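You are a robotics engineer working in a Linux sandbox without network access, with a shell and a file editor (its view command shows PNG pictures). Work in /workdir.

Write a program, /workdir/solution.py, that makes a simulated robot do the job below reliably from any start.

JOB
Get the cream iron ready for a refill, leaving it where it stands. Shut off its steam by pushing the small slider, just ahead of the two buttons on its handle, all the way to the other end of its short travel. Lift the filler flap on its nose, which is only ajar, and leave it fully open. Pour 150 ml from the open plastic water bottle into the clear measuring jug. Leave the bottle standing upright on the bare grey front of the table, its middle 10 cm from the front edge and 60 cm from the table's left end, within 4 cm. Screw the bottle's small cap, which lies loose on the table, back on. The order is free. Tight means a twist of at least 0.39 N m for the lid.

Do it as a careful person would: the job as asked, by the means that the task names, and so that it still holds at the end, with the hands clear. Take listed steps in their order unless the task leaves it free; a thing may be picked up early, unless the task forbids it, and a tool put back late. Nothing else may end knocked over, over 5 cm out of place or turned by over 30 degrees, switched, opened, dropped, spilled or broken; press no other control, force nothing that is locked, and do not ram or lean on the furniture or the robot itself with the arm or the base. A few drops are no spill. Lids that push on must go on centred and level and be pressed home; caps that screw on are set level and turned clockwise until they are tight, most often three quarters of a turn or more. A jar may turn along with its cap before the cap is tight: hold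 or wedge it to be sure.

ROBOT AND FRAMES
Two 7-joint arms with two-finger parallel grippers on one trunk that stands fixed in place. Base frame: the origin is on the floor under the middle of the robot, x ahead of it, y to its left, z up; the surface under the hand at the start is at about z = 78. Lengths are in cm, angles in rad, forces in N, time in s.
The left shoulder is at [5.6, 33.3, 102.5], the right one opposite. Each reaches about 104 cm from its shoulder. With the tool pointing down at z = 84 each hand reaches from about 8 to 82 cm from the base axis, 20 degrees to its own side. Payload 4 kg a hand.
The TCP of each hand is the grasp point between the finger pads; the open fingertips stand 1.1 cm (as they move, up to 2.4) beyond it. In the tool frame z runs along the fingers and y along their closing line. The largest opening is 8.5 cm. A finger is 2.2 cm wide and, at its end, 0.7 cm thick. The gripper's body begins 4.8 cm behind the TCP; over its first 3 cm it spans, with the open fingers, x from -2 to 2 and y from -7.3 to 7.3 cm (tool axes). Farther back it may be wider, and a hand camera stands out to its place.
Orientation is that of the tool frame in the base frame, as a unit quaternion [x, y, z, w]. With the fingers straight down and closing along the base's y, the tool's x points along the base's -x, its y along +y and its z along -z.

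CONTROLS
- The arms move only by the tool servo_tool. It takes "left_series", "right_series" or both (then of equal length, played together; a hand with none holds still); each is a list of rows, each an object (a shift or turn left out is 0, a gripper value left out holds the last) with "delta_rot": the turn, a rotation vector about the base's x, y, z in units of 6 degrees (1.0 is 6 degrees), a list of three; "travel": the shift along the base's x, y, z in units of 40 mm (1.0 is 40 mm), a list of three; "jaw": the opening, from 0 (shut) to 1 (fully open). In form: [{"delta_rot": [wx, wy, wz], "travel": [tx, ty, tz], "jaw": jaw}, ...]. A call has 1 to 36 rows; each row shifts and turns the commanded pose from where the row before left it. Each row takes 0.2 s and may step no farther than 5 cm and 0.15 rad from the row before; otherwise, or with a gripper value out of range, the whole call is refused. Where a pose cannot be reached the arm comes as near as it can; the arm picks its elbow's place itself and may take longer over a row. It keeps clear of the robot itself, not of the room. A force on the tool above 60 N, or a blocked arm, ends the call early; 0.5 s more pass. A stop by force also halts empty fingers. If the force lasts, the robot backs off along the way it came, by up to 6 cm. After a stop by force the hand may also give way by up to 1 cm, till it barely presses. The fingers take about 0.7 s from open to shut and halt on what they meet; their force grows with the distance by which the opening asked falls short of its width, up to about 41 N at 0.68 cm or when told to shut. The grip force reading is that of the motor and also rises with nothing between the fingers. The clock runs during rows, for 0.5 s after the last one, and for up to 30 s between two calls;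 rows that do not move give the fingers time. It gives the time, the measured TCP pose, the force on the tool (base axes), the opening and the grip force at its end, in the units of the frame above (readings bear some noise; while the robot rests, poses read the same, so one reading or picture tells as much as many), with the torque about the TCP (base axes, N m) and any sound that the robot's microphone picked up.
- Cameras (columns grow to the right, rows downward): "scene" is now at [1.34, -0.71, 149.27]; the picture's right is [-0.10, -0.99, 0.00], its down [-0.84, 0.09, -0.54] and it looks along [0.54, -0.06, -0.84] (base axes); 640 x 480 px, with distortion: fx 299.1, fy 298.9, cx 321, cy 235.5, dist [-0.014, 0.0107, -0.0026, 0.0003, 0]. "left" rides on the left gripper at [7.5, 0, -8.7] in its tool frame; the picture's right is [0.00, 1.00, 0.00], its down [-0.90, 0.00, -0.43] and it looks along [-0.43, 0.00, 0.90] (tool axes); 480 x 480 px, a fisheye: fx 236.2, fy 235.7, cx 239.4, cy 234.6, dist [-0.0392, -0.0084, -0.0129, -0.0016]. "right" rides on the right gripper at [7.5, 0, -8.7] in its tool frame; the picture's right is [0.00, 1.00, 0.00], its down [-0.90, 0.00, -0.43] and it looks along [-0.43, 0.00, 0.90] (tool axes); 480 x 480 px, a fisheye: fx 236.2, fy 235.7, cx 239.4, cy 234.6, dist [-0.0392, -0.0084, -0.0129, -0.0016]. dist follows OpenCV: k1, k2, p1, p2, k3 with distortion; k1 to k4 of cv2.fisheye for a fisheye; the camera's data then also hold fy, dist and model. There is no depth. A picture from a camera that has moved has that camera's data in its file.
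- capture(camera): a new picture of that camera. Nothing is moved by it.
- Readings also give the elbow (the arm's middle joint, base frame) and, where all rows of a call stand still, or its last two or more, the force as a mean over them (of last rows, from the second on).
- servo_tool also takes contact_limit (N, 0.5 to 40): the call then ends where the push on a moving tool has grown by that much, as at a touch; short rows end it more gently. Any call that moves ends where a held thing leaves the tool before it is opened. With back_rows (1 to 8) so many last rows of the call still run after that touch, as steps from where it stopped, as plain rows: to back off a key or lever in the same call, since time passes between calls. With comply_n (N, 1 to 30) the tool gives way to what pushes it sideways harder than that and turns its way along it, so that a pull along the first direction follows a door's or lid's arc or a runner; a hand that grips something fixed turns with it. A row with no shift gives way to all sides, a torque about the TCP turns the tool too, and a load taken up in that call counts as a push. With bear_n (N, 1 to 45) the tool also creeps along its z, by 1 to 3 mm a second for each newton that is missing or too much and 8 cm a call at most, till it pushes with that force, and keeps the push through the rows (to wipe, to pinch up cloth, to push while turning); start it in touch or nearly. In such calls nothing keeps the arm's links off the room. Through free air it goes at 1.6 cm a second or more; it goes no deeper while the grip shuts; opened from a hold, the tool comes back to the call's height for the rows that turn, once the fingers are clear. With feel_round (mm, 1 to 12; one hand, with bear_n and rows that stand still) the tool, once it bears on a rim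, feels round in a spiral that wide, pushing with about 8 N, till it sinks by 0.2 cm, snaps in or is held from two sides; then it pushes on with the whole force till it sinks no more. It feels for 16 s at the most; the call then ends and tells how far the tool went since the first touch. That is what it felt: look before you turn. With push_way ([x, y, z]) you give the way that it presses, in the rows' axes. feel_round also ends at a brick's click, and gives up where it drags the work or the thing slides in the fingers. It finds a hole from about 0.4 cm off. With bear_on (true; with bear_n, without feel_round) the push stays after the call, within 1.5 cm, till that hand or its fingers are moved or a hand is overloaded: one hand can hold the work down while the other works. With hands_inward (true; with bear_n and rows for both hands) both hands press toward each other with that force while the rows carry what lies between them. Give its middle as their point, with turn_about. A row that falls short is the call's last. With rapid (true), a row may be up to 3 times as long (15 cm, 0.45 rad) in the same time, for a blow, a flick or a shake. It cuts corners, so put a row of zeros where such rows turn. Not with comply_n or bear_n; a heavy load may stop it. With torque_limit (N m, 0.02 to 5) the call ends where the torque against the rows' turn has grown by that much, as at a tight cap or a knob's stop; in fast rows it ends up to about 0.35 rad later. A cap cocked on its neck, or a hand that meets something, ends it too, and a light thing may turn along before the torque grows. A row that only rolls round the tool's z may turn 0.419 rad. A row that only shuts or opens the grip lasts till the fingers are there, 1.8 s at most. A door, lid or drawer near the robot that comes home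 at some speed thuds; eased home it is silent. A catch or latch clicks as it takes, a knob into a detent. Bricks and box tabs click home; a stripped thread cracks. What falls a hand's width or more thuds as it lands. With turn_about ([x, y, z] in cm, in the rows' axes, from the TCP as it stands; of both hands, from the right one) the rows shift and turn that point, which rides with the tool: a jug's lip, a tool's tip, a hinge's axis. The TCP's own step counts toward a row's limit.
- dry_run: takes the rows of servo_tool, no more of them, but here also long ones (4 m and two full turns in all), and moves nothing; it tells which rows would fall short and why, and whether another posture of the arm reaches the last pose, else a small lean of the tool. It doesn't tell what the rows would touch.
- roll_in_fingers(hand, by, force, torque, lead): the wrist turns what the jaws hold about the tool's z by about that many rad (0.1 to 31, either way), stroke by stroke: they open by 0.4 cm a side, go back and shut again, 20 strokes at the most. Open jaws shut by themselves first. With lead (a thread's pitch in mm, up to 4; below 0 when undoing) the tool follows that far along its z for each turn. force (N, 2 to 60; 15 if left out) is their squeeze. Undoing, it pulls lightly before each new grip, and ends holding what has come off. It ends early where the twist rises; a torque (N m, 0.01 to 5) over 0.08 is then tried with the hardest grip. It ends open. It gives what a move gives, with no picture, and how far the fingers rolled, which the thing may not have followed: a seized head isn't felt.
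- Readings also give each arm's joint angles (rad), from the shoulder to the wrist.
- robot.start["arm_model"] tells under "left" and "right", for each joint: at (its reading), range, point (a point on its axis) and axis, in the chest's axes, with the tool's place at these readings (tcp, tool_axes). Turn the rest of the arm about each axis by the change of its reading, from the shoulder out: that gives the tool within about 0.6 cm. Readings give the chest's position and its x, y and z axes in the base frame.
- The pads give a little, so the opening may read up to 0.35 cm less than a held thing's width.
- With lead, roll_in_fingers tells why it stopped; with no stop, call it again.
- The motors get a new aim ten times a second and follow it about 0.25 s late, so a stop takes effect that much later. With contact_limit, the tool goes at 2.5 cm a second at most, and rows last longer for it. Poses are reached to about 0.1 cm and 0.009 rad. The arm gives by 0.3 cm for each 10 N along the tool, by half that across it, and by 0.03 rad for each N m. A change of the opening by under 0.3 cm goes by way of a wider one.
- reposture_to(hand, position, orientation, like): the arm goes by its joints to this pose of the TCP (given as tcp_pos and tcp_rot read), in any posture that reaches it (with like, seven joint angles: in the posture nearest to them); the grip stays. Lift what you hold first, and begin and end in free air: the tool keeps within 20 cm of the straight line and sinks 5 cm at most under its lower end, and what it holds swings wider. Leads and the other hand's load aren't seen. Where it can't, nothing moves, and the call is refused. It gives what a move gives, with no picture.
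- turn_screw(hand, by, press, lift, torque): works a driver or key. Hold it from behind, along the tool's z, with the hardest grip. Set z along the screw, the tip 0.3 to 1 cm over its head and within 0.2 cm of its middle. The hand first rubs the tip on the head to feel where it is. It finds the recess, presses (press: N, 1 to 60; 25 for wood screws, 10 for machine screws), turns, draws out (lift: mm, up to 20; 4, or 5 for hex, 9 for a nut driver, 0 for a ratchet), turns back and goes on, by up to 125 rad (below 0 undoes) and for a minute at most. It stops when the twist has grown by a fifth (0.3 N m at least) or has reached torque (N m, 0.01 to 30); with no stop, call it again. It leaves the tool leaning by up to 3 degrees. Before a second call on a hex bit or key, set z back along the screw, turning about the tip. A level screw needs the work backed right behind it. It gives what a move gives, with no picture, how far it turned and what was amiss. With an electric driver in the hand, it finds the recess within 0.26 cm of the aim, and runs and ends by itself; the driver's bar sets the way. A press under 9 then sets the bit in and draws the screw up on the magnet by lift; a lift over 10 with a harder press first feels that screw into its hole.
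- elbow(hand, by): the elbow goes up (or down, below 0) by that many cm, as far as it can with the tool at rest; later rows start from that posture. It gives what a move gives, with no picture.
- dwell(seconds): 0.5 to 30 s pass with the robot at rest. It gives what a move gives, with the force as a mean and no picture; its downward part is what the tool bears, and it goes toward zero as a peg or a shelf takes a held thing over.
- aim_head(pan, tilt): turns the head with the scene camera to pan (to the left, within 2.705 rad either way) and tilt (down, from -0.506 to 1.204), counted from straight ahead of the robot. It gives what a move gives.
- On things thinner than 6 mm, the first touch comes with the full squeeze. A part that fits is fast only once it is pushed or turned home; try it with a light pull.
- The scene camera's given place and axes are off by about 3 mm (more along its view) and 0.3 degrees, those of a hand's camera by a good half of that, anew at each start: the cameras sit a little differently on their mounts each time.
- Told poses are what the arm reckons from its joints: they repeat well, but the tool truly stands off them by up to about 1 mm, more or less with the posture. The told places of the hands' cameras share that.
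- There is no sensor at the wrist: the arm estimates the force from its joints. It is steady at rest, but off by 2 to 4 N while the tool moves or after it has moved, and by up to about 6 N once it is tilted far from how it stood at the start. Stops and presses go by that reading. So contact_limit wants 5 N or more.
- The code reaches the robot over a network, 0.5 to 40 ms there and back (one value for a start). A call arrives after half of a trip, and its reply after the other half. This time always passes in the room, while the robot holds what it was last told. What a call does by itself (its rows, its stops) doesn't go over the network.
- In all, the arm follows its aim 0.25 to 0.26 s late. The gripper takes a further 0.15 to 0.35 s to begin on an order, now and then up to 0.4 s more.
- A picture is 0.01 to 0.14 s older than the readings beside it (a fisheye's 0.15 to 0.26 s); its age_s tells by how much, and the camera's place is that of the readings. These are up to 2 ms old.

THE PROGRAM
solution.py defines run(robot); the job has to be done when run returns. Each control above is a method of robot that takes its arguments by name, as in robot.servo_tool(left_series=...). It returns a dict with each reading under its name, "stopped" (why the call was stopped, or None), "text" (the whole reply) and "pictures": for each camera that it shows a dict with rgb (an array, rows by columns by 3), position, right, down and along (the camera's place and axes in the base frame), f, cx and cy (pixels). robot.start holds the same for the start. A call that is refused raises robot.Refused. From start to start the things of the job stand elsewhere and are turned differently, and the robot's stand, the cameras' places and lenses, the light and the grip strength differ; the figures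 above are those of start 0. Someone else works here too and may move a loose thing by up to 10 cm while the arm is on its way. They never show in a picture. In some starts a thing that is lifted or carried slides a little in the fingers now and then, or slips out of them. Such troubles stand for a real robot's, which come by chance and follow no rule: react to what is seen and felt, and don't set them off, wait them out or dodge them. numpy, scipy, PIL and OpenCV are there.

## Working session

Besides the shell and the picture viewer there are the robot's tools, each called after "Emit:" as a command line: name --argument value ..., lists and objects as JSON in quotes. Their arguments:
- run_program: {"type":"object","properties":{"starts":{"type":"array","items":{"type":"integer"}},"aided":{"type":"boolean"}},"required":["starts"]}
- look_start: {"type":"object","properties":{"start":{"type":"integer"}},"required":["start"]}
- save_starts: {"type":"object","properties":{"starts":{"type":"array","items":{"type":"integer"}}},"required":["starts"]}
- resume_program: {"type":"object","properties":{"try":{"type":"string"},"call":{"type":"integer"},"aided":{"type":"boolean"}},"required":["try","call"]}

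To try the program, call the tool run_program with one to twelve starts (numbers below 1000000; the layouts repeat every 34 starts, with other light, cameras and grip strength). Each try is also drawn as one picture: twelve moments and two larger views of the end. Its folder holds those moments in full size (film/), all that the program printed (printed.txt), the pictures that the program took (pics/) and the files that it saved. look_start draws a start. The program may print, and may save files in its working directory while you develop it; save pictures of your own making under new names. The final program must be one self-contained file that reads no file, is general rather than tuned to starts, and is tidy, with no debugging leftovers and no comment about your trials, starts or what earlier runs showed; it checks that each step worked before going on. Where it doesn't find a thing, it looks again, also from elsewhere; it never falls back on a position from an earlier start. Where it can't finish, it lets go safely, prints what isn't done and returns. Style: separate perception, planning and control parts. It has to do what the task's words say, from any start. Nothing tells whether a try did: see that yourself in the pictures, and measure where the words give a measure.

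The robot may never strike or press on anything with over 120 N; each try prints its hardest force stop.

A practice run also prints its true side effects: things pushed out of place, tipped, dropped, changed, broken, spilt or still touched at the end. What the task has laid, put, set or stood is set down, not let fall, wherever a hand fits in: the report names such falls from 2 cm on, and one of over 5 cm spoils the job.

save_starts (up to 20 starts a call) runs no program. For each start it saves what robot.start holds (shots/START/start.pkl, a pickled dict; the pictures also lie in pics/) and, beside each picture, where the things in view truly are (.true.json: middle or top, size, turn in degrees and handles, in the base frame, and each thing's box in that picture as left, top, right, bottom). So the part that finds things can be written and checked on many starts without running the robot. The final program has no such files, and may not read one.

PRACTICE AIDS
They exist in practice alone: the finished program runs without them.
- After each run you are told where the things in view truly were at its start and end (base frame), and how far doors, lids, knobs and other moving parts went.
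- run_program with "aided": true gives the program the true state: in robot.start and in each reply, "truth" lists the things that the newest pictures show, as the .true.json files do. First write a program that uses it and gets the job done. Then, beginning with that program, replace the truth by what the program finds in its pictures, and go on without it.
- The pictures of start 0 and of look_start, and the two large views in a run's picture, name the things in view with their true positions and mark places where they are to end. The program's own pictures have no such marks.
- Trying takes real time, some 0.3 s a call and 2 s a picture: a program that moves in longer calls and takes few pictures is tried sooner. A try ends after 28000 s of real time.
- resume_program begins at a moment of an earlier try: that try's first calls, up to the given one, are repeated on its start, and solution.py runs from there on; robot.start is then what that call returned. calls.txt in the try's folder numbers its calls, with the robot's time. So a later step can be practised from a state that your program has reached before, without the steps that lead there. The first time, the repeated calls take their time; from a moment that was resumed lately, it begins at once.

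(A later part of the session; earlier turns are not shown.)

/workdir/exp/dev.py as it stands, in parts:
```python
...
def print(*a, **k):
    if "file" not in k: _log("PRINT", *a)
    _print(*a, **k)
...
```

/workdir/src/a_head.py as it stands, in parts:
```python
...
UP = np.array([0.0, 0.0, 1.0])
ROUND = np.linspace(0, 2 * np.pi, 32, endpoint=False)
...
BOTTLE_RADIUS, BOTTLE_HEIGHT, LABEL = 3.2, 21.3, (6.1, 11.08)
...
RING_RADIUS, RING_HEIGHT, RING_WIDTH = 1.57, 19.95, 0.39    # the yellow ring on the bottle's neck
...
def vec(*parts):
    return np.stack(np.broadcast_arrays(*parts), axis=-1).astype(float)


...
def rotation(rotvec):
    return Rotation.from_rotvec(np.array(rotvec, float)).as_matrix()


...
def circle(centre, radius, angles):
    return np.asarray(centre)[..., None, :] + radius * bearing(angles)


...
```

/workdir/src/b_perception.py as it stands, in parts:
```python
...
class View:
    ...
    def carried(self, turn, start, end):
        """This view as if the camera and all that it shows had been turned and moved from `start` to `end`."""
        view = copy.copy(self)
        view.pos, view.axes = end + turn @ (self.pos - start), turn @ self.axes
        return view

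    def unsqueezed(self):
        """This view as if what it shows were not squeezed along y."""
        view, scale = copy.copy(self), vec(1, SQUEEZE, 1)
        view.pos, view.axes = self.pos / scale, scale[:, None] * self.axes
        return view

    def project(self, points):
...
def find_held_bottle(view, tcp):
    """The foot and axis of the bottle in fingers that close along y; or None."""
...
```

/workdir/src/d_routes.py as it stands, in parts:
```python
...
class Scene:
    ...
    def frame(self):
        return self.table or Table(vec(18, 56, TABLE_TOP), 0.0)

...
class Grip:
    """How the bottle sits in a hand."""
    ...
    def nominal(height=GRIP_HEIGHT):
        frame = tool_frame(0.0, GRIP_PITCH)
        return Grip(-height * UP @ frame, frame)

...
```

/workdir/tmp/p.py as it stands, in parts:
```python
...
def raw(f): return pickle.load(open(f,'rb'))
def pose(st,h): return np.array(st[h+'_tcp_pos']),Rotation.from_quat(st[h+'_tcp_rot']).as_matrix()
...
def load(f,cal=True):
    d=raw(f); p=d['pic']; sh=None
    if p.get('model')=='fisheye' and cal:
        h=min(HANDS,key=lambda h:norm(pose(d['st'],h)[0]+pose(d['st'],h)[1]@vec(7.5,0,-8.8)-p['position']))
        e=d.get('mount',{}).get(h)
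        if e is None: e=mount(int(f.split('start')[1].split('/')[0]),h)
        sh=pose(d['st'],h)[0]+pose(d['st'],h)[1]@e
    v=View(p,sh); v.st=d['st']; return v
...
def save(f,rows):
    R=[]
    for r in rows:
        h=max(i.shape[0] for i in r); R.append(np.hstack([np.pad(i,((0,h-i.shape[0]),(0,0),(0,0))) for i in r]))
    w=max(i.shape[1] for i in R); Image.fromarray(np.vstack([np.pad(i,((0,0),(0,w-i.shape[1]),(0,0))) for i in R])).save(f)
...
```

Emit:
run_program --starts '[6,8,9,10,13,14,15,16,17,19,20,21]' --aided true

```text
start 6: the program ran to its end; ended at 334 s after 201 calls; force stops 0; side effects: none; picture: runs/012_start6/film.png
truly, at the start (base frame, cm): iron's filler flap middle [84.1, 3.9, 88.7], turned to 20.0 degrees (shut 0.0, open 100.0); water bottle middle [41.3, 11.6, 88.6], turned -62.0 degrees; measuring jug middle [40.7, -19.3, 85.2], turned -28.0 degrees; bare front of the table top [42.0, -6.0, 78.0], turned -90.0 degrees; lid middle [39.0, 22.0, 78.6], turned -90.0 degrees; iron's steam burst button middle [76.8, 1.5, 91.7], slid to -0.0 (shut 0.0, open 0.3)
truly, at the end (base frame, cm): iron's steam slider middle [81.0, 2.4, 91.2], slid to -0.0 (shut 0.0, open 0.8); iron's filler flap middle [83.8, 3.7, 92.2], turned to 100.0 degrees (shut 0.0, open 100.0); water bottle middle [36.9, 0.2, 88.6], turned -69.0 degrees; measuring jug middle [40.7, -19.3, 85.2], turned -28.0 degrees; bare front of the table top [42.0, -6.0, 78.0], turned -90.0 degrees; lid middle [36.9, 0.2, 99.0], turned 3.0 degrees
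truly, parts that move: iron's filler flap turns from 0 (shut) to 100 (open) degrees: 20 at the start, 19.6 to 100 on the way, 100 at the end; iron's steam burst button slides from 0 (shut) to 3 (open) mm: -0 at the start, -0 to -0 on the way, -0 at the end; iron's steam slider slides from 0 (shut) to 8 (open) mm: 8 at the start, -0 to 8 on the way, -0 at the end; iron's spray button slides from 0 (shut) to 3 (open) mm: -0 at the start, -0 to -0 on the way, -0 at the end; iron's heat dial turns from 0 (shut) to 270 (open) degrees: 0 at the start, 0 to 0 on the way, 0 at the end
Poured about 168 ml.
The job is done.

start 8: the program ran to its end; ended at 404 s after 231 calls; force stops 0; side effects: none; picture: runs/012_start8/film.png
truly, at the start (base frame, cm): iron's filler flap middle [79.1, 3.9, 88.7], turned to 20.0 degrees (shut 0.0, open 100.0); water bottle middle [45.0, 15.1, 88.6], turned 80.0 degrees; measuring jug middle [41.2, -25.6, 85.2], turned -58.0 degrees; bare front of the table top [37.0, -6.0, 78.0], turned -90.0 degrees; lid middle [34.0, 22.0, 78.6], turned -90.0 degrees
truly, at the end (base frame, cm): iron's steam slider middle [75.9, 2.4, 91.2], slid to -0.0 (shut 0.0, open 0.8); iron's filler flap middle [78.7, 3.7, 92.2], turned to 100.0 degrees (shut 0.0, open 100.0); water bottle middle [31.8, 0.5, 88.6], turned 72.0 degrees; measuring jug middle [41.2, -25.6, 85.2], turned -58.0 degrees; bare front of the table top [37.0, -6.0, 78.0], turned -90.0 degrees; lid middle [31.8, 0.5, 99.0], turned -4.0 degrees
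truly, parts that move: iron's filler flap turns from 0 (shut) to 100 (open) degrees: 20 at the start, 19.7 to 100 on the way, 100 at the end; iron's steam slider slides from 0 (shut) to 8 (open) mm: 8 at the start, -0 to 8 on the way, -0 at the end; iron's steam burst button slides from 0 (shut) to 3 (open) mm: -0 at the start, -0 to -0 on the way, -0 at the end; iron's spray button slides from 0 (shut) to 3 (open) mm: -0 at the start, -0 to -0 on the way, -0 at the end; iron's heat dial turns from 0 (shut) to 270 (open) degrees: 0 at the start, 0 to 0 on the way, 0 at the end
Poured about 155 ml.
The job is done.

start 9: the program ran to its end; ended at 336 s after 203 calls; force stops 0; side effects: none; picture: runs/012_start9/film.png
truly, at the start (base frame, cm): iron's filler flap middle [79.1, -1.1, 88.7], turned to 20.0 degrees (shut 0.0, open 100.0); water bottle middle [46.1, 6.9, 88.6], turned 117.0 degrees; measuring jug middle [41.9, -28.9, 85.2], turned -5.0 degrees; bare front of the table top [37.0, -11.0, 78.0], turned -90.0 degrees; lid middle [34.0, 17.0, 78.6], turned -90.0 degrees
truly, at the end (base frame, cm): iron's steam slider middle [75.8, -2.7, 91.2], slid to -0.0 (shut 0.0, open 0.8); iron's filler flap middle [78.6, -1.4, 92.2], turned to 100.0 degrees (shut 0.0, open 100.0); water bottle middle [31.8, -6.3, 88.6], turned 117.0 degrees; measuring jug middle [41.9, -28.9, 85.2], turned -5.0 degrees; bare front of the table top [37.0, -11.0, 78.0], turned -90.0 degrees; lid middle [31.8, -6.3, 99.0], turned 5.0 degrees
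truly, parts that move: iron's filler flap turns from 0 (shut) to 100 (open) degrees: 20 at the start, 19.7 to 100 on the way, 100 at the end; iron's steam slider slides from 0 (shut) to 8 (open) mm: 8 at the start, -0 to 8 on the way, -0 at the end; iron's steam burst button slides from 0 (shut) to 3 (open) mm: -0 at the start, -0 to -0 on the way, -0 at the end; iron's spray button slides from 0 (shut) to 3 (open) mm: -0 at the start, -0 to -0 on the way, -0 at the end; iron's heat dial turns from 0 (shut) to 270 (open) degrees: 0 at the start, 0 to 0 on the way, 0 at the end
Poured about 152 ml.
The job is done.

start 10: the program ran to its end; ended at 384 s after 207 calls; force stops 0; side effects: none; picture: runs/012_start10/film.png
truly, at the start (base frame, cm): iron's filler flap middle [79.1, 8.9, 88.7], turned to 20.0 degrees (shut 0.0, open 100.0); water bottle middle [47.1, 25.5, 88.6], turned -4.0 degrees; measuring jug middle [42.6, -25.5, 85.2], turned -126.0 degrees; bare front of the table top [37.0, -1.0, 78.0], turned -90.0 degrees; lid middle [34.0, 27.0, 78.6], turned -90.0 degrees; iron's heat dial middle [67.7, 3.5, 85.3], turned to 0.0 degrees (shut 0.0, open 270.0); iron's steam burst button middle [71.8, 6.5, 91.7], slid to -0.0 (shut 0.0, open 0.3); iron's spray button middle [72.6, 4.7, 91.7], slid to -0.0 (shut 0.0, open 0.3)
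truly, at the end (base frame, cm): iron's steam slider middle [75.9, 7.4, 91.2], slid to -0.0 (shut 0.0, open 0.8); iron's filler flap middle [78.6, 8.7, 92.2], turned to 100.0 degrees (shut 0.0, open 100.0); water bottle middle [31.9, 4.7, 88.6], turned -29.0 degrees; measuring jug middle [42.6, -25.5, 85.2], turned -126.0 degrees; bare front of the table top [37.0, -1.0, 78.0], turned -90.0 degrees; lid middle [31.9, 4.7, 99.0], turned 0.0 degrees; iron's heat dial middle [67.9, 3.5, 85.3], turned to 0.0 degrees (shut 0.0, open 270.0); steam iron middle [70.1, 4.6, 85.1], turned 26.0 degrees; iron's spray button middle [72.8, 4.8, 91.7], slid to -0.0 (shut 0.0, open 0.3); iron's steam burst button middle [71.9, 6.6, 91.7], slid to -0.0 (shut 0.0, open 0.3)
truly, parts that move: iron's filler flap turns from 0 (shut) to 100 (open) degrees: 20 at the start, 19.7 to 100 on the way, 100 at the end; iron's heat dial turns from 0 (shut) to 270 (open) degrees: 0 at the start, 0 to 0 on the way, 0 at the end; iron's steam burst button slides from 0 (shut) to 3 (open) mm: -0 at the start, -0 to -0 on the way, -0 at the end; iron's spray button slides from 0 (shut) to 3 (open) mm: -0 at the start, -0 to -0 on the way, -0 at the end; iron's steam slider slides from 0 (shut) to 8 (open) mm: 8 at the start, -0 to 8 on the way, -0 at the end
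Poured about 156 ml.
The job is done.

start 13: the program ran to its end; ended at 348 s after 208 calls; force stops 0; side effects: none; picture: runs/012_start13/film.png
truly, at the start (base frame, cm): iron's filler flap middle [79.1, 3.9, 88.7], turned to 20.0 degrees (shut 0.0, open 100.0); water bottle middle [47.0, 2.7, 88.6], turned 163.0 degrees; measuring jug middle [33.2, -40.0, 85.2], turned -165.0 degrees; bare front of the table top [37.0, -6.0, 78.0], turned -90.0 degrees; lid middle [34.0, 22.0, 78.6], turned -90.0 degrees; iron's spray button middle [72.6, -0.3, 91.7], slid to -0.0 (shut 0.0, open 0.3); iron's heat dial middle [67.7, -1.5, 85.3], turned to 0.0 degrees (shut 0.0, open 270.0); iron's steam burst button middle [71.8, 1.5, 91.7], slid to -0.0 (shut 0.0, open 0.3); steam iron middle [70.0, -0.5, 85.1], turned 26.0 degrees
truly, at the end (base frame, cm): iron's steam slider middle [75.8, 2.4, 91.2], slid to -0.0 (shut 0.0, open 0.8); iron's filler flap middle [78.6, 3.7, 92.2], turned to 100.0 degrees (shut 0.0, open 100.0); water bottle middle [31.2, 0.0, 88.6], turned 124.0 degrees; measuring jug middle [33.2, -40.0, 85.2], turned -165.0 degrees; bare front of the table top [37.0, -6.0, 78.0], turned -90.0 degrees; lid middle [31.2, 0.0, 99.0], turned 6.0 degrees
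truly, parts that move: iron's filler flap turns from 0 (shut) to 100 (open) degrees: 20 at the start, 19.7 to 100 on the way, 100 at the end; iron's spray button slides from 0 (shut) to 3 (open) mm: -0 at the start, -0 to -0 on the way, -0 at the end; iron's heat dial turns from 0 (shut) to 270 (open) degrees: 0 at the start, 0 to 0 on the way, 0 at the end; iron's steam burst button slides from 0 (shut) to 3 (open) mm: -0 at the start, -0 to -0 on the way, -0 at the end; iron's steam slider slides from 0 (shut) to 8 (open) mm: 8 at the start, -0 to 8 on the way, -0 at the end
Poured about 155 ml.
The job is done.

start 14: the program ran to its end; ended at 516 s after 309 calls; force stops 0; side effects: none; picture: runs/012_start14/film.png
truly, at the start (base frame, cm): iron's filler flap middle [79.1, 8.9, 88.7], turned to 20.0 degrees (shut 0.0, open 100.0); water bottle middle [42.8, 3.6, 88.6], turned 89.0 degrees; measuring jug middle [36.6, -26.6, 85.2], turned 9.0 degrees; bare front of the table top [37.0, -1.0, 78.0], turned -90.0 degrees; lid middle [34.0, 27.0, 78.6], turned -90.0 degrees; iron's steam burst button middle [71.8, 6.5, 91.7], slid to -0.0 (shut 0.0, open 0.3); iron's spray button middle [72.6, 4.7, 91.7], slid to -0.0 (shut 0.0, open 0.3); iron's heat dial middle [67.7, 3.5, 85.3], turned to 0.0 degrees (shut 0.0, open 270.0)
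truly, at the end (base frame, cm): iron's steam slider middle [75.8, 7.3, 91.2], slid to -0.0 (shut 0.0, open 0.8); iron's filler flap middle [78.6, 8.7, 92.2], turned to 100.0 degrees (shut 0.0, open 100.0); water bottle middle [31.4, 4.2, 88.6], turned 59.0 degrees; measuring jug middle [36.6, -26.6, 85.2], turned 9.0 degrees; bare front of the table top [37.0, -1.0, 78.0], turned -90.0 degrees
truly, parts that move: iron's filler flap turns from 0 (shut) to 100 (open) degrees: 20 at the start, 19.8 to 100 on the way, 100 at the end; iron's steam burst button slides from 0 (shut) to 3 (open) mm: -0 at the start, -0 to -0 on the way, -0 at the end; iron's spray button slides from 0 (shut) to 3 (open) mm: -0 at the start, -0 to -0 on the way, -0 at the end; iron's heat dial turns from 0 (shut) to 270 (open) degrees: 0 at the start, 0 to 0 on the way, 0 at the end; iron's steam slider slides from 0 (shut) to 8 (open) mm: 8 at the start, -0 to 8 on the way, -0 at the end
Poured about 154 ml.
While screwing the cap on: the bottle is not where it was.
While screwing the cap on: the bottle is not where it was.
While screwing the cap on: the bottle is not where it was.
While screwing the cap on: the bottle is not where it was.
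Not done: screwing the cap on

start 15: the program ran to its end; ended at 347 s after 206 calls; force stops 0; side effects: none; picture: runs/012_start15/film.png
truly, at the start (base frame, cm): iron's filler flap middle [79.1, 3.9, 88.7], turned to 20.0 degrees (shut 0.0, open 100.0); water bottle middle [44.2, 0.9, 88.6], turned -177.0 degrees; measuring jug middle [36.4, -29.7, 85.2], turned -16.0 degrees; bare front of the table top [37.0, -6.0, 78.0], turned -90.0 degrees; lid middle [34.0, 22.0, 78.6], turned -90.0 degrees; iron's heat dial middle [67.7, -1.5, 85.3], turned to 0.0 degrees (shut 0.0, open 270.0); iron's spray button middle [72.6, -0.3, 91.7], slid to -0.0 (shut 0.0, open 0.3); iron's steam burst button middle [71.8, 1.5, 91.7], slid to -0.0 (shut 0.0, open 0.3); steam iron middle [70.0, -0.4, 85.1], turned 26.0 degrees
truly, at the end (base frame, cm): iron's steam slider middle [75.9, 2.4, 91.2], slid to -0.0 (shut 0.0, open 0.8); iron's filler flap middle [78.6, 3.7, 92.2], turned to 100.0 degrees (shut 0.0, open 100.0); water bottle middle [31.0, -0.4, 88.6], turned 149.0 degrees; measuring jug middle [36.4, -29.7, 85.2], turned -16.0 degrees; bare front of the table top [37.0, -6.0, 78.0], turned -90.0 degrees; lid middle [31.0, -0.4, 99.0], turned 3.0 degrees
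truly, parts that move: iron's filler flap turns from 0 (shut) to 100 (open) degrees: 20 at the start, 19.7 to 100 on the way, 100 at the end; iron's heat dial turns from 0 (shut) to 270 (open) degrees: 0 at the start, 0 to 0 on the way, 0 at the end; iron's spray button slides from 0 (shut) to 3 (open) mm: -0 at the start, -0 to -0 on the way, -0 at the end; iron's steam burst button slides from 0 (shut) to 3 (open) mm: -0 at the start, -0 to -0 on the way, -0 at the end; iron's steam slider slides from 0 (shut) to 8 (open) mm: 8 at the start, -0 to 8 on the way, -0 at the end
Poured about 160 ml.
The job is done.

start 16: the program ran to its end; ended at 361 s after 208 calls; force stops 0; side effects: none; picture: runs/012_start16/film.png
truly, at the start (base frame, cm): iron's filler flap middle [84.1, 3.9, 88.7], turned to 20.0 degrees (shut 0.0, open 100.0); water bottle middle [50.3, 17.5, 88.6], turned -125.0 degrees; measuring jug middle [35.1, -30.3, 85.2], turned -60.0 degrees; bare front of the table top [42.0, -6.0, 78.0], turned -90.0 degrees; lid middle [39.0, 22.0, 78.6], turned -90.0 degrees
truly, at the end (base frame, cm): iron's steam slider middle [80.7, 2.4, 91.2], slid to -0.0 (shut 0.0, open 0.8); iron's filler flap middle [83.5, 3.7, 92.2], turned to 100.0 degrees (shut 0.0, open 100.0); water bottle middle [36.1, -0.7, 88.6], turned -131.0 degrees; measuring jug middle [35.1, -30.3, 85.2], turned -60.0 degrees; bare front of the table top [42.0, -6.0, 78.0], turned -90.0 degrees; lid middle [36.1, -0.7, 99.0], turned -2.0 degrees
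truly, parts that move: iron's filler flap turns from 0 (shut) to 100 (open) degrees: 20 at the start, 19.7 to 100 on the way, 100 at the end; iron's steam slider slides from 0 (shut) to 8 (open) mm: 8 at the start, -0 to 8 on the way, -0 at the end; iron's steam burst button slides from 0 (shut) to 3 (open) mm: -0 at the start, -0 to -0 on the way, -0 at the end; iron's spray button slides from 0 (shut) to 3 (open) mm: -0 at the start, -0 to -0 on the way, -0 at the end; iron's heat dial turns from 0 (shut) to 270 (open) degrees: 0 at the start, 0 to 0 on the way, 0 at the end
Poured about 159 ml.
The job is done.

start 17: the program ran to its end; ended at 359 s after 216 calls; force stops 0; side effects: none; picture: runs/012_start17/film.png
truly, at the start (base frame, cm): iron's filler flap middle [79.1, 8.9, 88.7], turned to 20.0 degrees (shut 0.0, open 100.0); water bottle middle [41.4, 22.0, 88.6], turned 94.0 degrees; measuring jug middle [40.7, -20.8, 85.2], turned 150.0 degrees; bare front of the table top [37.0, -1.0, 78.0], turned -90.0 degrees; lid middle [34.0, 27.0, 78.6], turned -90.0 degrees; iron's heat dial middle [67.7, 3.5, 85.3], turned to 0.0 degrees (shut 0.0, open 270.0); iron's steam burst button middle [71.8, 6.5, 91.7], slid to -0.0 (shut 0.0, open 0.3); iron's spray button middle [72.6, 4.7, 91.7], slid to -0.0 (shut 0.0, open 0.3); steam iron middle [70.0, 4.6, 85.1], turned 26.0 degrees
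truly, at the end (base frame, cm): iron's steam slider middle [75.8, 7.5, 91.2], slid to -0.0 (shut 0.0, open 0.8); iron's filler flap middle [78.5, 8.8, 92.2], turned to 100.0 degrees (shut 0.0, open 100.0); water bottle middle [31.7, 4.3, 88.6], turned 58.0 degrees; measuring jug middle [40.7, -20.8, 85.2], turned 150.0 degrees; bare front of the table top [37.0, -1.0, 78.0], turned -90.0 degrees; lid middle [31.7, 4.3, 99.0], turned -1.0 degrees
truly, parts that move: iron's filler flap turns from 0 (shut) to 100 (open) degrees: 20 at the start, 19.7 to 100 on the way, 100 at the end; iron's heat dial turns from 0 (shut) to 270 (open) degrees: 0 at the start, 0 to 0 on the way, 0 at the end; iron's steam burst button slides from 0 (shut) to 3 (open) mm: -0 at the start, -0 to -0 on the way, -0 at the end; iron's spray button slides from 0 (shut) to 3 (open) mm: -0 at the start, -0 to -0 on the way, -0 at the end; iron's steam slider slides from 0 (shut) to 8 (open) mm: 8 at the start, -0 to 8 on the way, -0 at the end
Poured about 147 ml.
The job is done.

start 19: the program ran to its end; ended at 566 s after 284 calls; force stops 0; side effects: none; picture: runs/012_start19/film.png
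truly, at the start (base frame, cm): iron's filler flap middle [84.1, 3.9, 88.7], turned to 20.0 degrees (shut 0.0, open 100.0); water bottle middle [52.4, 11.8, 88.6], turned -86.0 degrees; measuring jug middle [50.1, -11.3, 85.2], turned 96.0 degrees; bare front of the table top [42.0, -6.0, 78.0], turned -90.0 degrees; lid middle [39.0, 22.0, 78.6], turned -90.0 degrees; iron's steam burst button middle [76.8, 1.5, 91.7], slid to -0.0 (shut 0.0, open 0.3)
truly, at the end (base frame, cm): iron's steam slider middle [80.9, 2.4, 91.2], slid to -0.0 (shut 0.0, open 0.8); iron's filler flap middle [83.7, 3.7, 92.2], turned to 100.0 degrees (shut 0.0, open 100.0); water bottle middle [36.7, 0.6, 88.6], turned -88.0 degrees; measuring jug middle [50.1, -11.3, 85.2], turned 96.0 degrees; bare front of the table top [42.0, -6.0, 78.0], turned -90.0 degrees; lid middle [36.7, 0.6, 99.0], turned 6.0 degrees; iron's heat dial middle [72.9, -1.5, 85.3], turned to 0.0 degrees (shut 0.0, open 270.0); iron's steam burst button middle [76.9, 1.6, 91.7], slid to -0.0 (shut 0.0, open 0.3); iron's spray button middle [77.8, -0.3, 91.7], slid to -0.0 (shut 0.0, open 0.3); steam iron middle [75.2, -0.4, 85.1], turned 26.0 degrees
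truly, parts that move: iron's filler flap turns from 0 (shut) to 100 (open) degrees: 20 at the start, 19.7 to 100 on the way, 100 at the end; iron's steam burst button slides from 0 (shut) to 3 (open) mm: -0 at the start, -0 to -0 on the way, -0 at the end; iron's steam slider slides from 0 (shut) to 8 (open) mm: 8 at the start, -0 to 8 on the way, -0 at the end; iron's spray button slides from 0 (shut) to 3 (open) mm: -0 at the start, -0 to -0 on the way, -0 at the end; iron's heat dial turns from 0 (shut) to 270 (open) degrees: 0 at the start, 0 to 0 on the way, 0 at the end
While pouring the water: no arm can bring the bottle over the jug.
While pouring the water: no arm can bring the bottle over the jug.
While pouring the water: no arm can bring the bottle over the jug.
While pouring the water: no arm can bring the bottle over the jug.
Not done: pouring the water

start 20: the program ran to its end; ended at 322 s after 194 calls; force stops 0; side effects: none; picture: runs/012_start20/film.png
truly, at the start (base frame, cm): iron's filler flap middle [79.1, 8.9, 88.7], turned to 20.0 degrees (shut 0.0, open 100.0); water bottle middle [48.0, 4.6, 88.6], turned -165.0 degrees; measuring jug middle [42.4, -17.3, 85.2], turned 119.0 degrees; bare front of the table top [37.0, -1.0, 78.0], turned -90.0 degrees; lid middle [34.0, 27.0, 78.6], turned -90.0 degrees; iron's steam burst button middle [71.8, 6.5, 91.7], slid to -0.0 (shut 0.0, open 0.3); iron's spray button middle [72.6, 4.7, 91.7], slid to -0.0 (shut 0.0, open 0.3); iron's heat dial middle [67.7, 3.5, 85.3], turned to 0.0 degrees (shut 0.0, open 270.0); steam iron middle [70.0, 4.5, 85.1], turned 26.0 degrees
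truly, at the end (base frame, cm): iron's steam slider middle [75.9, 7.4, 91.2], slid to -0.0 (shut 0.0, open 0.8); iron's filler flap middle [78.6, 8.8, 92.2], turned to 100.0 degrees (shut 0.0, open 100.0); water bottle middle [31.7, 4.2, 88.6], turned 149.0 degrees; measuring jug middle [42.4, -17.3, 85.2], turned 119.0 degrees; bare front of the table top [37.0, -1.0, 78.0], turned -90.0 degrees; lid middle [31.7, 4.2, 99.0], turned 7.0 degrees
truly, parts that move: iron's filler flap turns from 0 (shut) to 100 (open) degrees: 20 at the start, 19.7 to 100 on the way, 100 at the end; iron's steam burst button slides from 0 (shut) to 3 (open) mm: -0 at the start, -0 to -0 on the way, -0 at the end; iron's spray button slides from 0 (shut) to 3 (open) mm: -0 at the start, -0 to -0 on the way, -0 at the end; iron's heat dial turns from 0 (shut) to 270 (open) degrees: 0 at the start, 0 to 0 on the way, 0 at the end; iron's steam slider slides from 0 (shut) to 8 (open) mm: 8 at the start, -0 to 8 on the way, -0 at the end
Poured about 202 ml.
The job is done.

start 21: the program ran to its end; ended at 361 s after 212 calls; force stops 0; side effects: none; picture: runs/012_start21/film.png
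truly, at the start (base frame, cm): iron's filler flap middle [84.1, 3.9, 88.7], turned to 20.0 degrees (shut 0.0, open 100.0); water bottle middle [46.6, 27.1, 88.6], turned -4.0 degrees; measuring jug middle [43.3, -22.9, 85.2], turned -160.0 degrees; bare front of the table top [42.0, -6.0, 78.0], turned -90.0 degrees; lid middle [39.0, 22.0, 78.6], turned -90.0 degrees; iron's heat dial middle [72.7, -1.5, 85.3], turned to 0.0 degrees (shut 0.0, open 270.0); iron's spray button middle [77.6, -0.3, 91.7], slid to -0.0 (shut 0.0, open 0.3); iron's steam burst button middle [76.8, 1.5, 91.7], slid to -0.0 (shut 0.0, open 0.3); steam iron middle [75.0, -0.5, 85.1], turned 26.0 degrees
truly, at the end (base frame, cm): iron's steam slider middle [80.9, 2.3, 91.2], slid to -0.0 (shut 0.0, open 0.8); iron's filler flap middle [83.6, 3.6, 92.2], turned to 100.0 degrees (shut 0.0, open 100.0); water bottle middle [36.3, -0.8, 88.6], turned -59.0 degrees; measuring jug middle [43.3, -22.9, 85.2], turned -160.0 degrees; bare front of the table top [42.0, -6.0, 78.0], turned -90.0 degrees; lid middle [36.3, -0.8, 99.0], turned 7.0 degrees
truly, parts that move: iron's filler flap turns from 0 (shut) to 100 (open) degrees: 20 at the start, 19.7 to 100 on the way, 100 at the end; iron's heat dial turns from 0 (shut) to 270 (open) degrees: 0 at the start, 0 to 0 on the way, 0 at the end; iron's spray button slides from 0 (shut) to 3 (open) mm: -0 at the start, -0 to -0 on the way, -0 at the end; iron's steam burst button slides from 0 (shut) to 3 (open) mm: -0 at the start, -0 to -0 on the way, -0 at the end; iron's steam slider slides from 0 (shut) to 8 (open) mm: 8 at the start, -0 to 8 on the way, -0 at the end
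Poured about 155 ml.
The job is done.
```

```bash
cd /workdir; for s in 6 8 9 10 13 14 15 16 17 20 21; do echo "== $s: $(grep -h "VOLUME\|TIP" runs/012_start$s/log.txt | cut -c15-80 | tr '\n' ';')"; done; grep -B3 -A32 -m1 "TIP" runs/012_start20/log.txt | sed 's/ q \[[^]]*\]//' | cut -c1-190; grep "grip foot\|find_level\|TIP" runs/012_start20/log.txt runs/012_start6/log.txt| cut -c1-120
```

```text
== 6:  VOLUME 411.3; TIP 85.02 keeps 246.3 way 1.13; VOLUME 243.5;
== 8:  VOLUME 418.0; TIP 84.73 keeps 253.0 way -1.29; VOLUME 319.2; TIP 86.28 keeps 217.2 way -1.29; VOLUME 277.6; TIP 86.58 keeps 210.5 way -1.29; VOLUME 263.2;
== 9:  VOLUME 417.7; TIP 84.74 keeps 252.7 way 1.41; VOLUME 294.2; TIP 85.54 keeps 234.2 way 1.41; VOLUME 265.3;
== 10:  VOLUME 417.7; TIP 84.74 keeps 252.7 way 1.28; VOLUME 276.4; TIP 85.0 keeps 246.7 way 1.28; VOLUME 261.6;
== 13:  VOLUME 417.7; TIP 84.74 keeps 252.7 way 1.27; VOLUME 290.5; TIP 85.43 keeps 236.8 way 1.27; VOLUME 262.8;
== 14:  VOLUME 417.5; TIP 84.75 keeps 252.5 way 1.21; VOLUME 276.4; TIP 85.02 keeps 246.2 way 1.21; VOLUME 263.2;
== 15:  VOLUME 417.7; TIP 84.74 keeps 252.7 way 1.22; VOLUME 287.2; TIP 85.33 keeps 239.1 way 1.22; VOLUME 258.2;
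== 16:  VOLUME 417.2; TIP 84.76 keeps 252.2 way -1.35; VOLUME 282.8; TIP 85.24 keeps 241.2 way -1.35; VOLUME 257.9;
== 17:  VOLUME 416.4; TIP 84.8 keeps 251.4 way 1.07; VOLUME 302.2; TIP 85.89 keeps 226.2 way 1.07; VOLUME 269.0;
== 20:  VOLUME 417.5; TIP 84.75 keeps 252.5 way -1.06; VOLUME 215.4;
== 21:  VOLUME 417.5; TIP 84.75 keeps 252.5 way 1.39; VOLUME 293.6; TIP 85.55 keeps 234.2 way 1.39; VOLUME 262.8;
[  63.5   190] p022_left jug_moved<approach_jug<pour_water
[  63.5   191] p023_right jug_moved<approach_jug<pour_water
[  63.5   192]    find_jug [ 43.06 -18.67  78.  ] score 0.70/0.25 
[  63.5   192] TIP 84.75 keeps 252.5 way -1.06
[  68.5   225] servo_ l 20 [46.83 -7.5  95.65] w 6.0 F [-0.1  1.9 -5.7] 
[  69.5   240] p024_left held_bottle<_held2<check_grip<tip_bottle B([47.0, -7.6, 95.5], 68, '')
[  69.5   240]    find_ring [-0.64 -0.14 19.92] score 0.58/0.4 
[  69.5   241]    grip foot [  1.67  -0.14 -10.4 ] lean -6.64
[  69.5   244] p025_scene jug_moved<tip_bottle<_tip2
[  69.5   248] p026_left jug_moved<tip_bottle<_tip2
[  69.5   251] p027_right jug_moved<tip_bottle<_tip2
[  69.5   251]    find_jug [ 43.   -18.74  78.  ] score 0.73/0.25 
[  71.8   287] servo_ l 7 [46.61 -7.38 95.91] w 6.0 F [-0.2  2.2 -6.7] 
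[  75.8   418] servo_ l 17 [46.66 -7.04 97.06] w 6.0 F [-0.4  2.2 -5.5] 
[  82.0   755] servo_ l 6 [46.65 -7.36 95.83] w 6.0 F [-0.5  1.9 -2.8] 
[  88.0   776] servo_ l 20 [47.85 -3.29 91.13] w 6.0 F [ 0.2  3.  -1.3] 
[  88.9   781] servo_ l 2 [47.87 -3.21 90.97] w 6.0 F [ 0.2  3.1 -1.4] 
[  90.4   789] p028_left held_bottle<_held2<check_grip<measure_water B([48.1, -3.4, 91.0], 7, '')
[  90.4   789]    find_ring [ 0.04 -0.02 19.98] score 0.73/0.4 
[  90.4   789]    grip foot [  0.39  -0.02 -10.47] lean -1.02
[  90.4   789]    find_level 7.460 score 1.45/0.55 
[  91.8   793] servo_ l 3 [47.21 -2.47 90.95] w 6.0 F [ 0.3  3.  -1. ] 
[  93.3   802] p029_left held_bottle<_held2<check_grip<measure_water B([47.4, -2.6, 91.1], 1, '')
[  93.3   802]    find_ring [ 0.08  0.   19.99] score 0.73/0.4 
[  93.3   802]    grip foot [  0.31   0.   -10.46] lean -0.66
[  93.3   802]    find_level 7.300 score 1.44/0.55 
[  95.0   811] p030_left held_bottle<_held2<check_grip<measure_water
[  95.0   811]    find_ring [ 0.08  0.   19.99] score 0.73/0.4 
[  95.0   811]    grip foot [  0.31   0.   -10.46] lean -0.66
[  95.0   811]    find_level 7.300 score 1.45/0.55 
[  95.0   811] VOLUME 215.4
[  95.0   811] PRINT Poured about 202 ml.
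[  95.0   812] PLAN left ['stand_stage'] 500 0.9s (15, {'goal_turn': -1.16, 'goal_bend': 0.18, 'goal_x': 0.11, 'goal_y': 0.03})
[  95.0   812]        leg [47.2 -2.5 91. ] [-0.1  1.4 -0.9  2.5  0.3 -1.5  1. ]
[  95.0   812]        leg [39.5  0.8 91. ] [-0.6  1.4 -1.   2.3  1.1 -0.5  0.6]
[  95.0   812]        leg [31.9  4.4 91. ] [-0.5  1.2 -0.8  2.   2.4 -0.9 -0.6]
runs/012_start20/log.txt:[  46.9   121]    grip foot [  0.21  -0.01 -10.45] lean -0.31
runs/012_start20/log.txt:[  49.6   130]    grip foot [  0.23  -0.01 -10.46] lean -0.43
runs/012_start20/log.txt:[  52.2   139]    grip foot [  0.21   0.   -10.46] lean -0.31
runs/012_start20/log.txt:[  52.2   139]    find_level 13.900 score 1.39/0.55 
runs/012_start20/log.txt:[  54.9   147]    grip foot [  0.27   0.   -10.46] lean -0.55
runs/012_start20/log.txt:[  54.9   147]    find_level 13.920 score 1.43/0.55 
runs/012_start20/log.txt:[  60.5   170]    grip foot [  0.27   0.   -10.46] lean -0.55
runs/012_start20/log.txt:[  63.5   185]    grip foot [  0.31  -0.01 -10.46] lean -0.66
runs/012_start20/log.txt:[  63.5   192] TIP 84.75 keeps 252.5 way -1.06
runs/012_start20/log.txt:[  69.5   241]    grip foot [  1.67  -0.14 -10.4 ] lean -6.64
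runs/012_start20/log.txt:[  90.4   789]    grip foot [  0.39  -0.02 -10.47] lean -1.02
runs/012_start20/log.txt:[  90.4   789]    find_level 7.460 score 1.45/0.55 
runs/012_start20/log.txt:[  93.3   802]    grip foot [  0.31   0.   -10.46] lean -0.66
runs/012_start20/log.txt:[  93.3   802]    find_level 7.300 score 1.44/0.55 
runs/012_start20/log.txt:[  95.0   811]    grip foot [  0.31   0.   -10.46] lean -0.66
runs/012_start20/log.txt:[  95.0   811]    find_level 7.300 score 1.45/0.55 
runs/012_start20/log.txt:[  95.0   818]    grip foot [  0.25   0.   -10.46] lean -0.43
runs/012_start20/log.txt:[ 100.0   836]    grip foot [  0.38   0.01 -10.46] lean -1.03
runs/012_start20/log.txt:[ 104.2   853]    grip foot [  0.23  -0.01 -10.45] lean -0.43
runs/012_start6/log.txt:[  42.9   101]    grip foot [ -0.15  -0.02 -10.42] lean -1.19
runs/012_start6/log.txt:[  46.3   111]    grip foot [  0.47   0.02 -12.75] lean -4.01
runs/012_start6/log.txt:[  49.5   120]    grip foot [  0.48   0.01 -12.75] lean -3.97
runs/012_start6/log.txt:[  49.5   120]    find_level 13.700 score 1.16/0.55 
runs/012_start6/log.txt:[  52.2   129]    grip foot [  0.51   0.01 -12.74] lean -4.11
runs/012_start6/log.txt:[  52.2   129]    find_level 13.680 score 1.27/0.55 
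runs/012_start6/log.txt:[  58.9   157]    grip foot [  0.4    0.02 -12.77] lean -3.75
runs/012_start6/log.txt:[  62.4   175]    grip foot [  0.44   0.02 -12.76] lean -3.86
runs/012_start6/log.txt:[  62.4   182] TIP 85.02 keeps 246.3 way 1.13
runs/012_start6/log.txt:[  68.5   240]    grip foot [  1.12  -0.01 -12.77] lean -7.31
runs/012_start6/log.txt:[  88.4   795]    grip foot [  1.08   0.   -12.82] lean -6.97
runs/012_start6/log.txt:[  88.4   795]    find_level 8.200 score 1.50/0.55 
runs/012_start6/log.txt:[  91.1   809]    grip foot [  1.05   0.   -12.84] lean -6.87
runs/012_start6/log.txt:[  91.1   809]    find_level 8.220 score 1.55/0.55 
runs/012_start6/log.txt:[  91.1   818]    grip foot [  1.04   0.   -12.83] lean -6.86
runs/012_start6/log.txt:[  95.2   830]    grip foot [  1.08   0.   -12.82] lean -6.97
runs/012_start6/log.txt:[  97.5   840]    grip foot [  1.05  -0.02 -12.84] lean -6.83
```

```bash
cd /workdir; grep -B14 -m1 "PRINT While" runs/012_start14/log.txt | cut -c1-190; grep "REJ\|find_ring" runs/012_start14/log.txt | tail -8; echo; grep "PLAN" runs/012_start19/log.txt | head -24 | cut -c1-200
```

```text
[ 157.5  1258] p043_left held_cap<pick_cap<cap_bottle C([34.1, 27.1, 80.2], 0, '')
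[ 157.5  1258]    find_raised_cap [34.29 27.02 79.67] score 0.70/0.22 
[ 158.9  1263] servo_ l 4 [33.9  26.86 87.1 ] w 3.13 F [ 0.7  0.8 -3. ] q [-0.3  0.3 -0.6  2.3  0.3  0.7 -0.2] 
[ 162.2  1273] servo_ l 14 [ 32.62  14.21 107.05] w 3.13 F [-0.2  0.8 -1.3] q [-0.1  0.1 -0.8  1.7  0.1  1.4 -0.3] 
[ 164.1  1280] servo_ l 7 [ 31.44   4.24 107.13] w 3.13 F [ 0.   1.  -0.6] q [ 0.2  0.3 -0.9  1.6  0.2  1.4 -0.7] 
[ 164.1  1281] PLAN right ['fetch_stage'] 500 0.4s (2, {'heading': 2.35})
[ 164.1  1281]        leg [ 40.5  -4.9 110. ] [-0.3  1.  -0.8  1.3 -0.6  1.7  2. ]
[ 164.1  1281]        leg [39.1 -3.5 91. ] [-0.2  1.3 -0.7  1.4 -0.5  1.4  2.3]
[ 164.1  1281]        leg [31.5  4.3 89.5] [-0.1  1.3 -0.8  1.6 -0.6  1.1  2.4]
[ 167.2  1292] repost r 0 [ 42.86 -42.03 119.61] w 8.53 F [-1.1  0.4 -0.7] q [-0.3  0.1  0.2  1.4 -0.3  1.6  1. ] 
[ 169.6  1299] repost r 0 [ 45.58 -13.98 111.47] w 8.53 F [-1.2  0.9  3.3] q [-0.3  0.6 -0.4  1.3 -0.7  1.7  1.4] 
[ 172.0  1307] repost r 0 [ 40.46  -5.01 109.99] w 8.53 F [-0.6  2.4  2.6] q [-0.3  1.  -0.9  1.3 -0.6  1.6  2. ] 
[ 173.0  1312] p044_right grasp_bottle<cap_bottle C([31.4, 4.3, 105.4], 0, '')
[ 173.0  1312]    find_bottle [32.78  2.7  78.  ] score 0.80/0.5 
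[ 173.0  1312] PRINT While screwing the cap on: the bottle is not where it was.
[  82.6   732]    find_ring [-0.48  0.01 19.82] score 0.74/0.4 
[  85.2   742]    find_ring [-0.48  0.02 19.82] score 0.74/0.4 
[  91.2   767]    find_ring [-0.46 -0.01 19.83] score 0.75/0.4 
[ 109.2  1104]    find_ring [-0.46  0.01 19.83] score 0.74/0.4 
[ 111.0  1113]    find_ring [-0.5   0.02 19.83] score 0.74/0.4 
[ 111.0  1122]    find_ring [-0.5   0.02 19.83] score 0.74/0.4 
[ 115.5  1136]    find_ring [-0.48  0.02 19.83] score 0.74/0.4 
[ 118.6  1149]    find_ring [-0.48  0.02 19.83] score 0.74/0.4 

[   2.2     8] PLAN left ['park_stage'] 500 0.1s (1, {'heading': -0.1})
[   9.2    18] PLAN right ['park_stage'] 500 0.2s (1, {'heading': 0.1})
[  17.0    45] PLAN left ['fetch_stage', 'pour_stage', 'stand_stage'] 500 3.2s None
[  17.0    51] PLAN right ['fetch_stage', 'pour_stage', 'stand_stage'] 500 3.0s None
[  17.0    70] PLAN left ['fetch_stage', 'pour_stage', 'stand_stage'] 1500 10.3s None
[  17.0    80] PLAN right ['fetch_stage', 'pour_stage', 'stand_stage'] 1500 9.0s None
[  17.0    82] PLAN left ['fetch_stage', 'stand_stage'] 500 1.6s (5, {'heading': -1.84, 'goal_turn': -0.1, 'goal_bend': -2.61, 'goal_x': -0.43, 'goal_y': -0.09})
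[  17.0    85] PLAN right ['fetch_stage', 'stand_stage'] 500 3.0s None
[  67.0   168] PLAN left ['stand_stage'] 500 1.3s (3, {'goal_turn': -0.12, 'goal_bend': 0.09, 'goal_x': -0.22, 'goal_y': 0.3})
[  87.0   222] PLAN left ['park_stage'] 500 0.2s (1, {'heading': -0.1})
[  92.2   235] PLAN left ['fetch_stage', 'pour_stage', 'stand_stage'] 500 2.9s None
[  92.2   236] PLAN right ['fetch_stage', 'pour_stage', 'stand_stage'] 500 0.8s None
[  92.2   245] PLAN left ['fetch_stage', 'pour_stage', 'stand_stage'] 1500 8.7s None
[  92.2   247] PLAN right ['fetch_stage', 'pour_stage', 'stand_stage'] 1500 2.3s None
[ 109.0   279] PLAN left ['fetch_stage', 'pour_stage', 'stand_stage'] 500 3.0s None
[ 109.0   280] PLAN right ['fetch_stage', 'pour_stage', 'stand_stage'] 500 0.8s None
[ 109.0   290] PLAN left ['fetch_stage', 'pour_stage', 'stand_stage'] 1500 9.0s None
[ 109.0   292] PLAN right ['fetch_stage', 'pour_stage', 'stand_stage'] 1500 2.3s None
[ 109.0   294] PLAN left ['fetch_stage', 'stand_stage'] 500 1.5s (5, {'heading': -1.73, 'goal_turn': -0.02, 'goal_bend': -0.34, 'goal_x': 0.27, 'goal_y': 0.54})
[ 109.0   295] PLAN right ['fetch_stage', 'stand_stage'] 500 0.8s None
[ 148.6   374] PLAN left ['stand_stage'] 500 1.3s (2, {'goal_turn': 0.01, 'goal_bend': -0.87, 'goal_x': -0.33, 'goal_y': 0.2})
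[ 166.6   421] PLAN left ['park_stage'] 500 0.2s (1, {'heading': -0.1})
[ 172.2   434] PLAN left ['fetch_stage', 'pour_stage', 'stand_stage'] 500 3.0s None
[ 172.2   435] PLAN right ['fetch_stage', 'pour_stage', 'stand_stage'] 500 0.8s None
```

```bash
cd /workdir; cat > tmp/b12.py <<'E'
exec(open('/workdir/tmp/p.py').read())
def hv(f):
    v=load(f); h=f.split('_')[-1][:-4]; p,R=pose(v.st,h); n=Grip.nominal()
    return v.carried(n.frame@R.T,p,10.5*UP).unsqueezed()
rows=[]
for f in ('runs/012_start20/p024_left.pkl',sorted(glob.glob('runs/012_start6/p01[0-9]_left.pkl'))[1],'runs/012_start6/p024_left.pkl'):
    v=hv(f); foot,ax=find_held_bottle(v,10.5*UP); ring=foot+RING_HEIGHT*ax; R=rotation(vec(0,np.arctan2(ax[0],ax[2]),0))
    P=np.vstack([circle(ring-0.2*UP,RING_RADIUS,ROUND),circle(ring+0.2*UP,RING_RADIUS,ROUND),foot+circle(LABEL[1]*UP,3.2,ROUND)@R.T])
    im=np.clip(v.rgb,0,255).astype(np.uint8).copy()
    for a in v.project(P): cv2.circle(im,tuple(np.round(a).astype(int).tolist()),1,(255,0,0),-1)
    rows.append(im); print(f,raw(f)['chain'],foot,ring,np.degrees(ax[0]))
v=load('runs/012_start14/p044_right.pkl'); im=np.clip(v.rgb,0,255).astype(np.uint8).copy()
for foot,c in ((vec(32.78,2.7,78),(255,0,0)),(vec(31.4,4.2,78),(0,255,0))):
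    for a in v.project(np.vstack([circle(foot+h*UP,r,ROUND) for r,h in ((3.2,0),(3.2,6.1),(3.2,11.08),(1.57,19.95))])): cv2.circle(im,tuple(np.round(a).astype(int).tolist()),1,c,-1)
save('tmp/o.png',[rows[:2],[rows[2],im]])
E
OMP_NUM_THREADS=1 python3 tmp/b12.py; OMP_NUM_THREADS=1 python3 tmp/b7.py 012_start6 | cut -c1-150; grep -m8 "find_" runs/012_start19/log.txt; cat tmp/t9.py
```

```text
runs/012_start20/p024_left.pkl ['held_bottle', '_held2', 'check_grip', 'tip_bottle'] [ 1.67 -0.14  0.1 ] [-0.64 -0.14 19.92] -6.622098875026517
runs/012_start6/p011_left.pkl ['held_bottle', '_held2', 'check_grip', 'measure_water'] [ 0.48  0.01 -2.25] [-0.9   0.01 17.65] -3.9625948168843927
runs/012_start6/p024_left.pkl ['held_bottle', '_held2', 'check_grip', 'tip_bottle'] [ 1.12 -0.01 -2.27] [-1.42 -0.01 17.52] -7.290330601549768
012_start6
  /p009_left take_bot 5.95 ring [-0.56 -0.02 20.03] lean -1.2 mid [-0.37  0.23] true mid [-0.32 -0.04  0.04] tilt 0 hand 0.1
  /p010_left take_bot 6.01 ring [-0.92  0.02 17.65] lean -4.0 mid [-0.27 -2.13] true mid [-0.48  0.02 -2.34] tilt 0 hand 0.9
  /p011_left measure_ 5.95 ring [-0.9   0.01 17.65] lean -4.0 mid [-0.26 -2.13] true mid [-0.5   0.04 -2.35] tilt 4 hand 4.6
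  /p012_left measure_ 5.95 ring [-0.92  0.01 17.66] lean -4.1 mid [-0.25 -2.12] true mid [-0.44 -0.06 -2.34] tilt 3 hand 3.8
  /p016_left carry    5.95 ring [-0.9   0.02 17.64] lean -3.7 mid [-0.29 -2.14] true mid [-0.55 -0.02 -2.3 ] tilt 3 hand 4.0
  /p020_left carry    5.95 ring [-0.9   0.02 17.64] lean -3.9 mid [-0.27 -2.14] true mid [-0.52 -0.03 -2.3 ] tilt 3 hand 3.7
  /p024_left tip_bott 5.95 ring [-1.42 -0.01 17.52] lean -7.3 mid [-0.24 -2.2 ] true mid [-0.38 -0.04 -2.45] tilt 68 hand 69.5
  /p028_left measure_ 5.95 ring [-1.34  0.   17.48] lean -7.0 mid [-0.21 -2.25] true mid [-0.42  0.02 -2.35] tilt 3 hand 7.3
  /p029_left measure_ 5.95 ring [-1.34  0.   17.47] lean -6.9 mid [-0.23 -2.26] true mid [-0.35 -0.04 -2.41] tilt 3 hand 6.8
  /p030_left carry    5.95 ring [-1.34  0.   17.48] lean -6.8 mid [-0.23 -2.25] true mid [-0.35 -0.04 -2.41] tilt 3 hand 6.8
  /p031_left carry    5.95 ring [-1.34  0.   17.48] lean -7.0 mid [-0.21 -2.25] true mid [-0.44  0.01 -2.42] tilt 3 hand 7.1
  /p032_left carry    5.95 ring [-1.32 -0.02 17.47] lean -6.8 mid [-0.21 -2.26] true mid [-0.35 -0.02 -2.37] tilt 2 hand 6.7
[   2.2     6]    find_mount [ 7.55  0.07 -8.68] score 0.17/0.09 
[   2.2     8]    find_mount [ 7.53 -0.01 -8.72] score 0.16/0.09 
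[  17.0    41]    find_bottle [52.4  11.85 78.  ] score 0.74/0.5 
[  17.0    41]    find_jug [ 49.96 -12.52  78.  ] score 0.57/0.42 
[  17.0    41]    find_handle 1.620 score 0.81/1.0 REJECTED
[  17.0    42]    find_cap [39.09 22.23 78.  ] score 0.78/0.42 
[  17.0    42]    find_iron Iron([79.94  1.98 91.5 ],23.9) score 0.71/0.35 
[  53.1   130]    find_bottle [52.46 12.04 78.  ] score 0.86/0.5 
exec(open('/workdir/tmp/p.py').read())
for s in map(int,sys.argv[1:]):
    c,sc,q,rng=setup(s); out=[s,sc.bottle[:2].round(),sc.jug[:2].round()]; t=time.time(); g=Grip.nominal()
    for h in HANDS:
        P=planner(c,sc,h,q,rng); p=P.search([fetch_stage(sc.bottle),pour_stage(sc,g),stand_stage(sc,g)])
        out+=[h[0],None if p is None else (round(p.cost),*[round(float(p.choice[k]),1) for k in('heading','turn','way')],len(P.way_to(p.postures[0]) or []))]
    sc.bottle=sc.goal(); out+=[round(time.time()-t),'|']
    for h in HANDS:
        o=OTHER[h]; P=planner(c,sc,h,q,rng); p=P.search([fetch_stage(sc.bottle)],count=300)
        if p is None: out+=['hold',h[0],None]; continue
        ce,r=c.arms[h].spheres(p.postures[-1][None])
        P2=planner(c,sc,o,q,rng,[('holder',balls(ce[0],r+0.5))]); p2=P2.search([pick_stage(sc.cap,P2.arm.shoulder),screw_stage(sc.bottle)],count=300)
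        out+=['hold',h[0],round(p.cost),round(float(p.choice['heading']),1),p2 and (round(p2.cost),len(P2.way_to(p2.postures[0]) or []))]
        if p2:
            P=planner(c,sc,h,{h:q[h],o:p2.postures[5]},rng); p=P.search([fetch_stage(sc.bottle)],hint=p.choice,count=300); out+=[p and (round(p.cost),len(P.way_to(p.postures[0]) or []))]
    print(*out,round(time.time()-t),flush=True)
```

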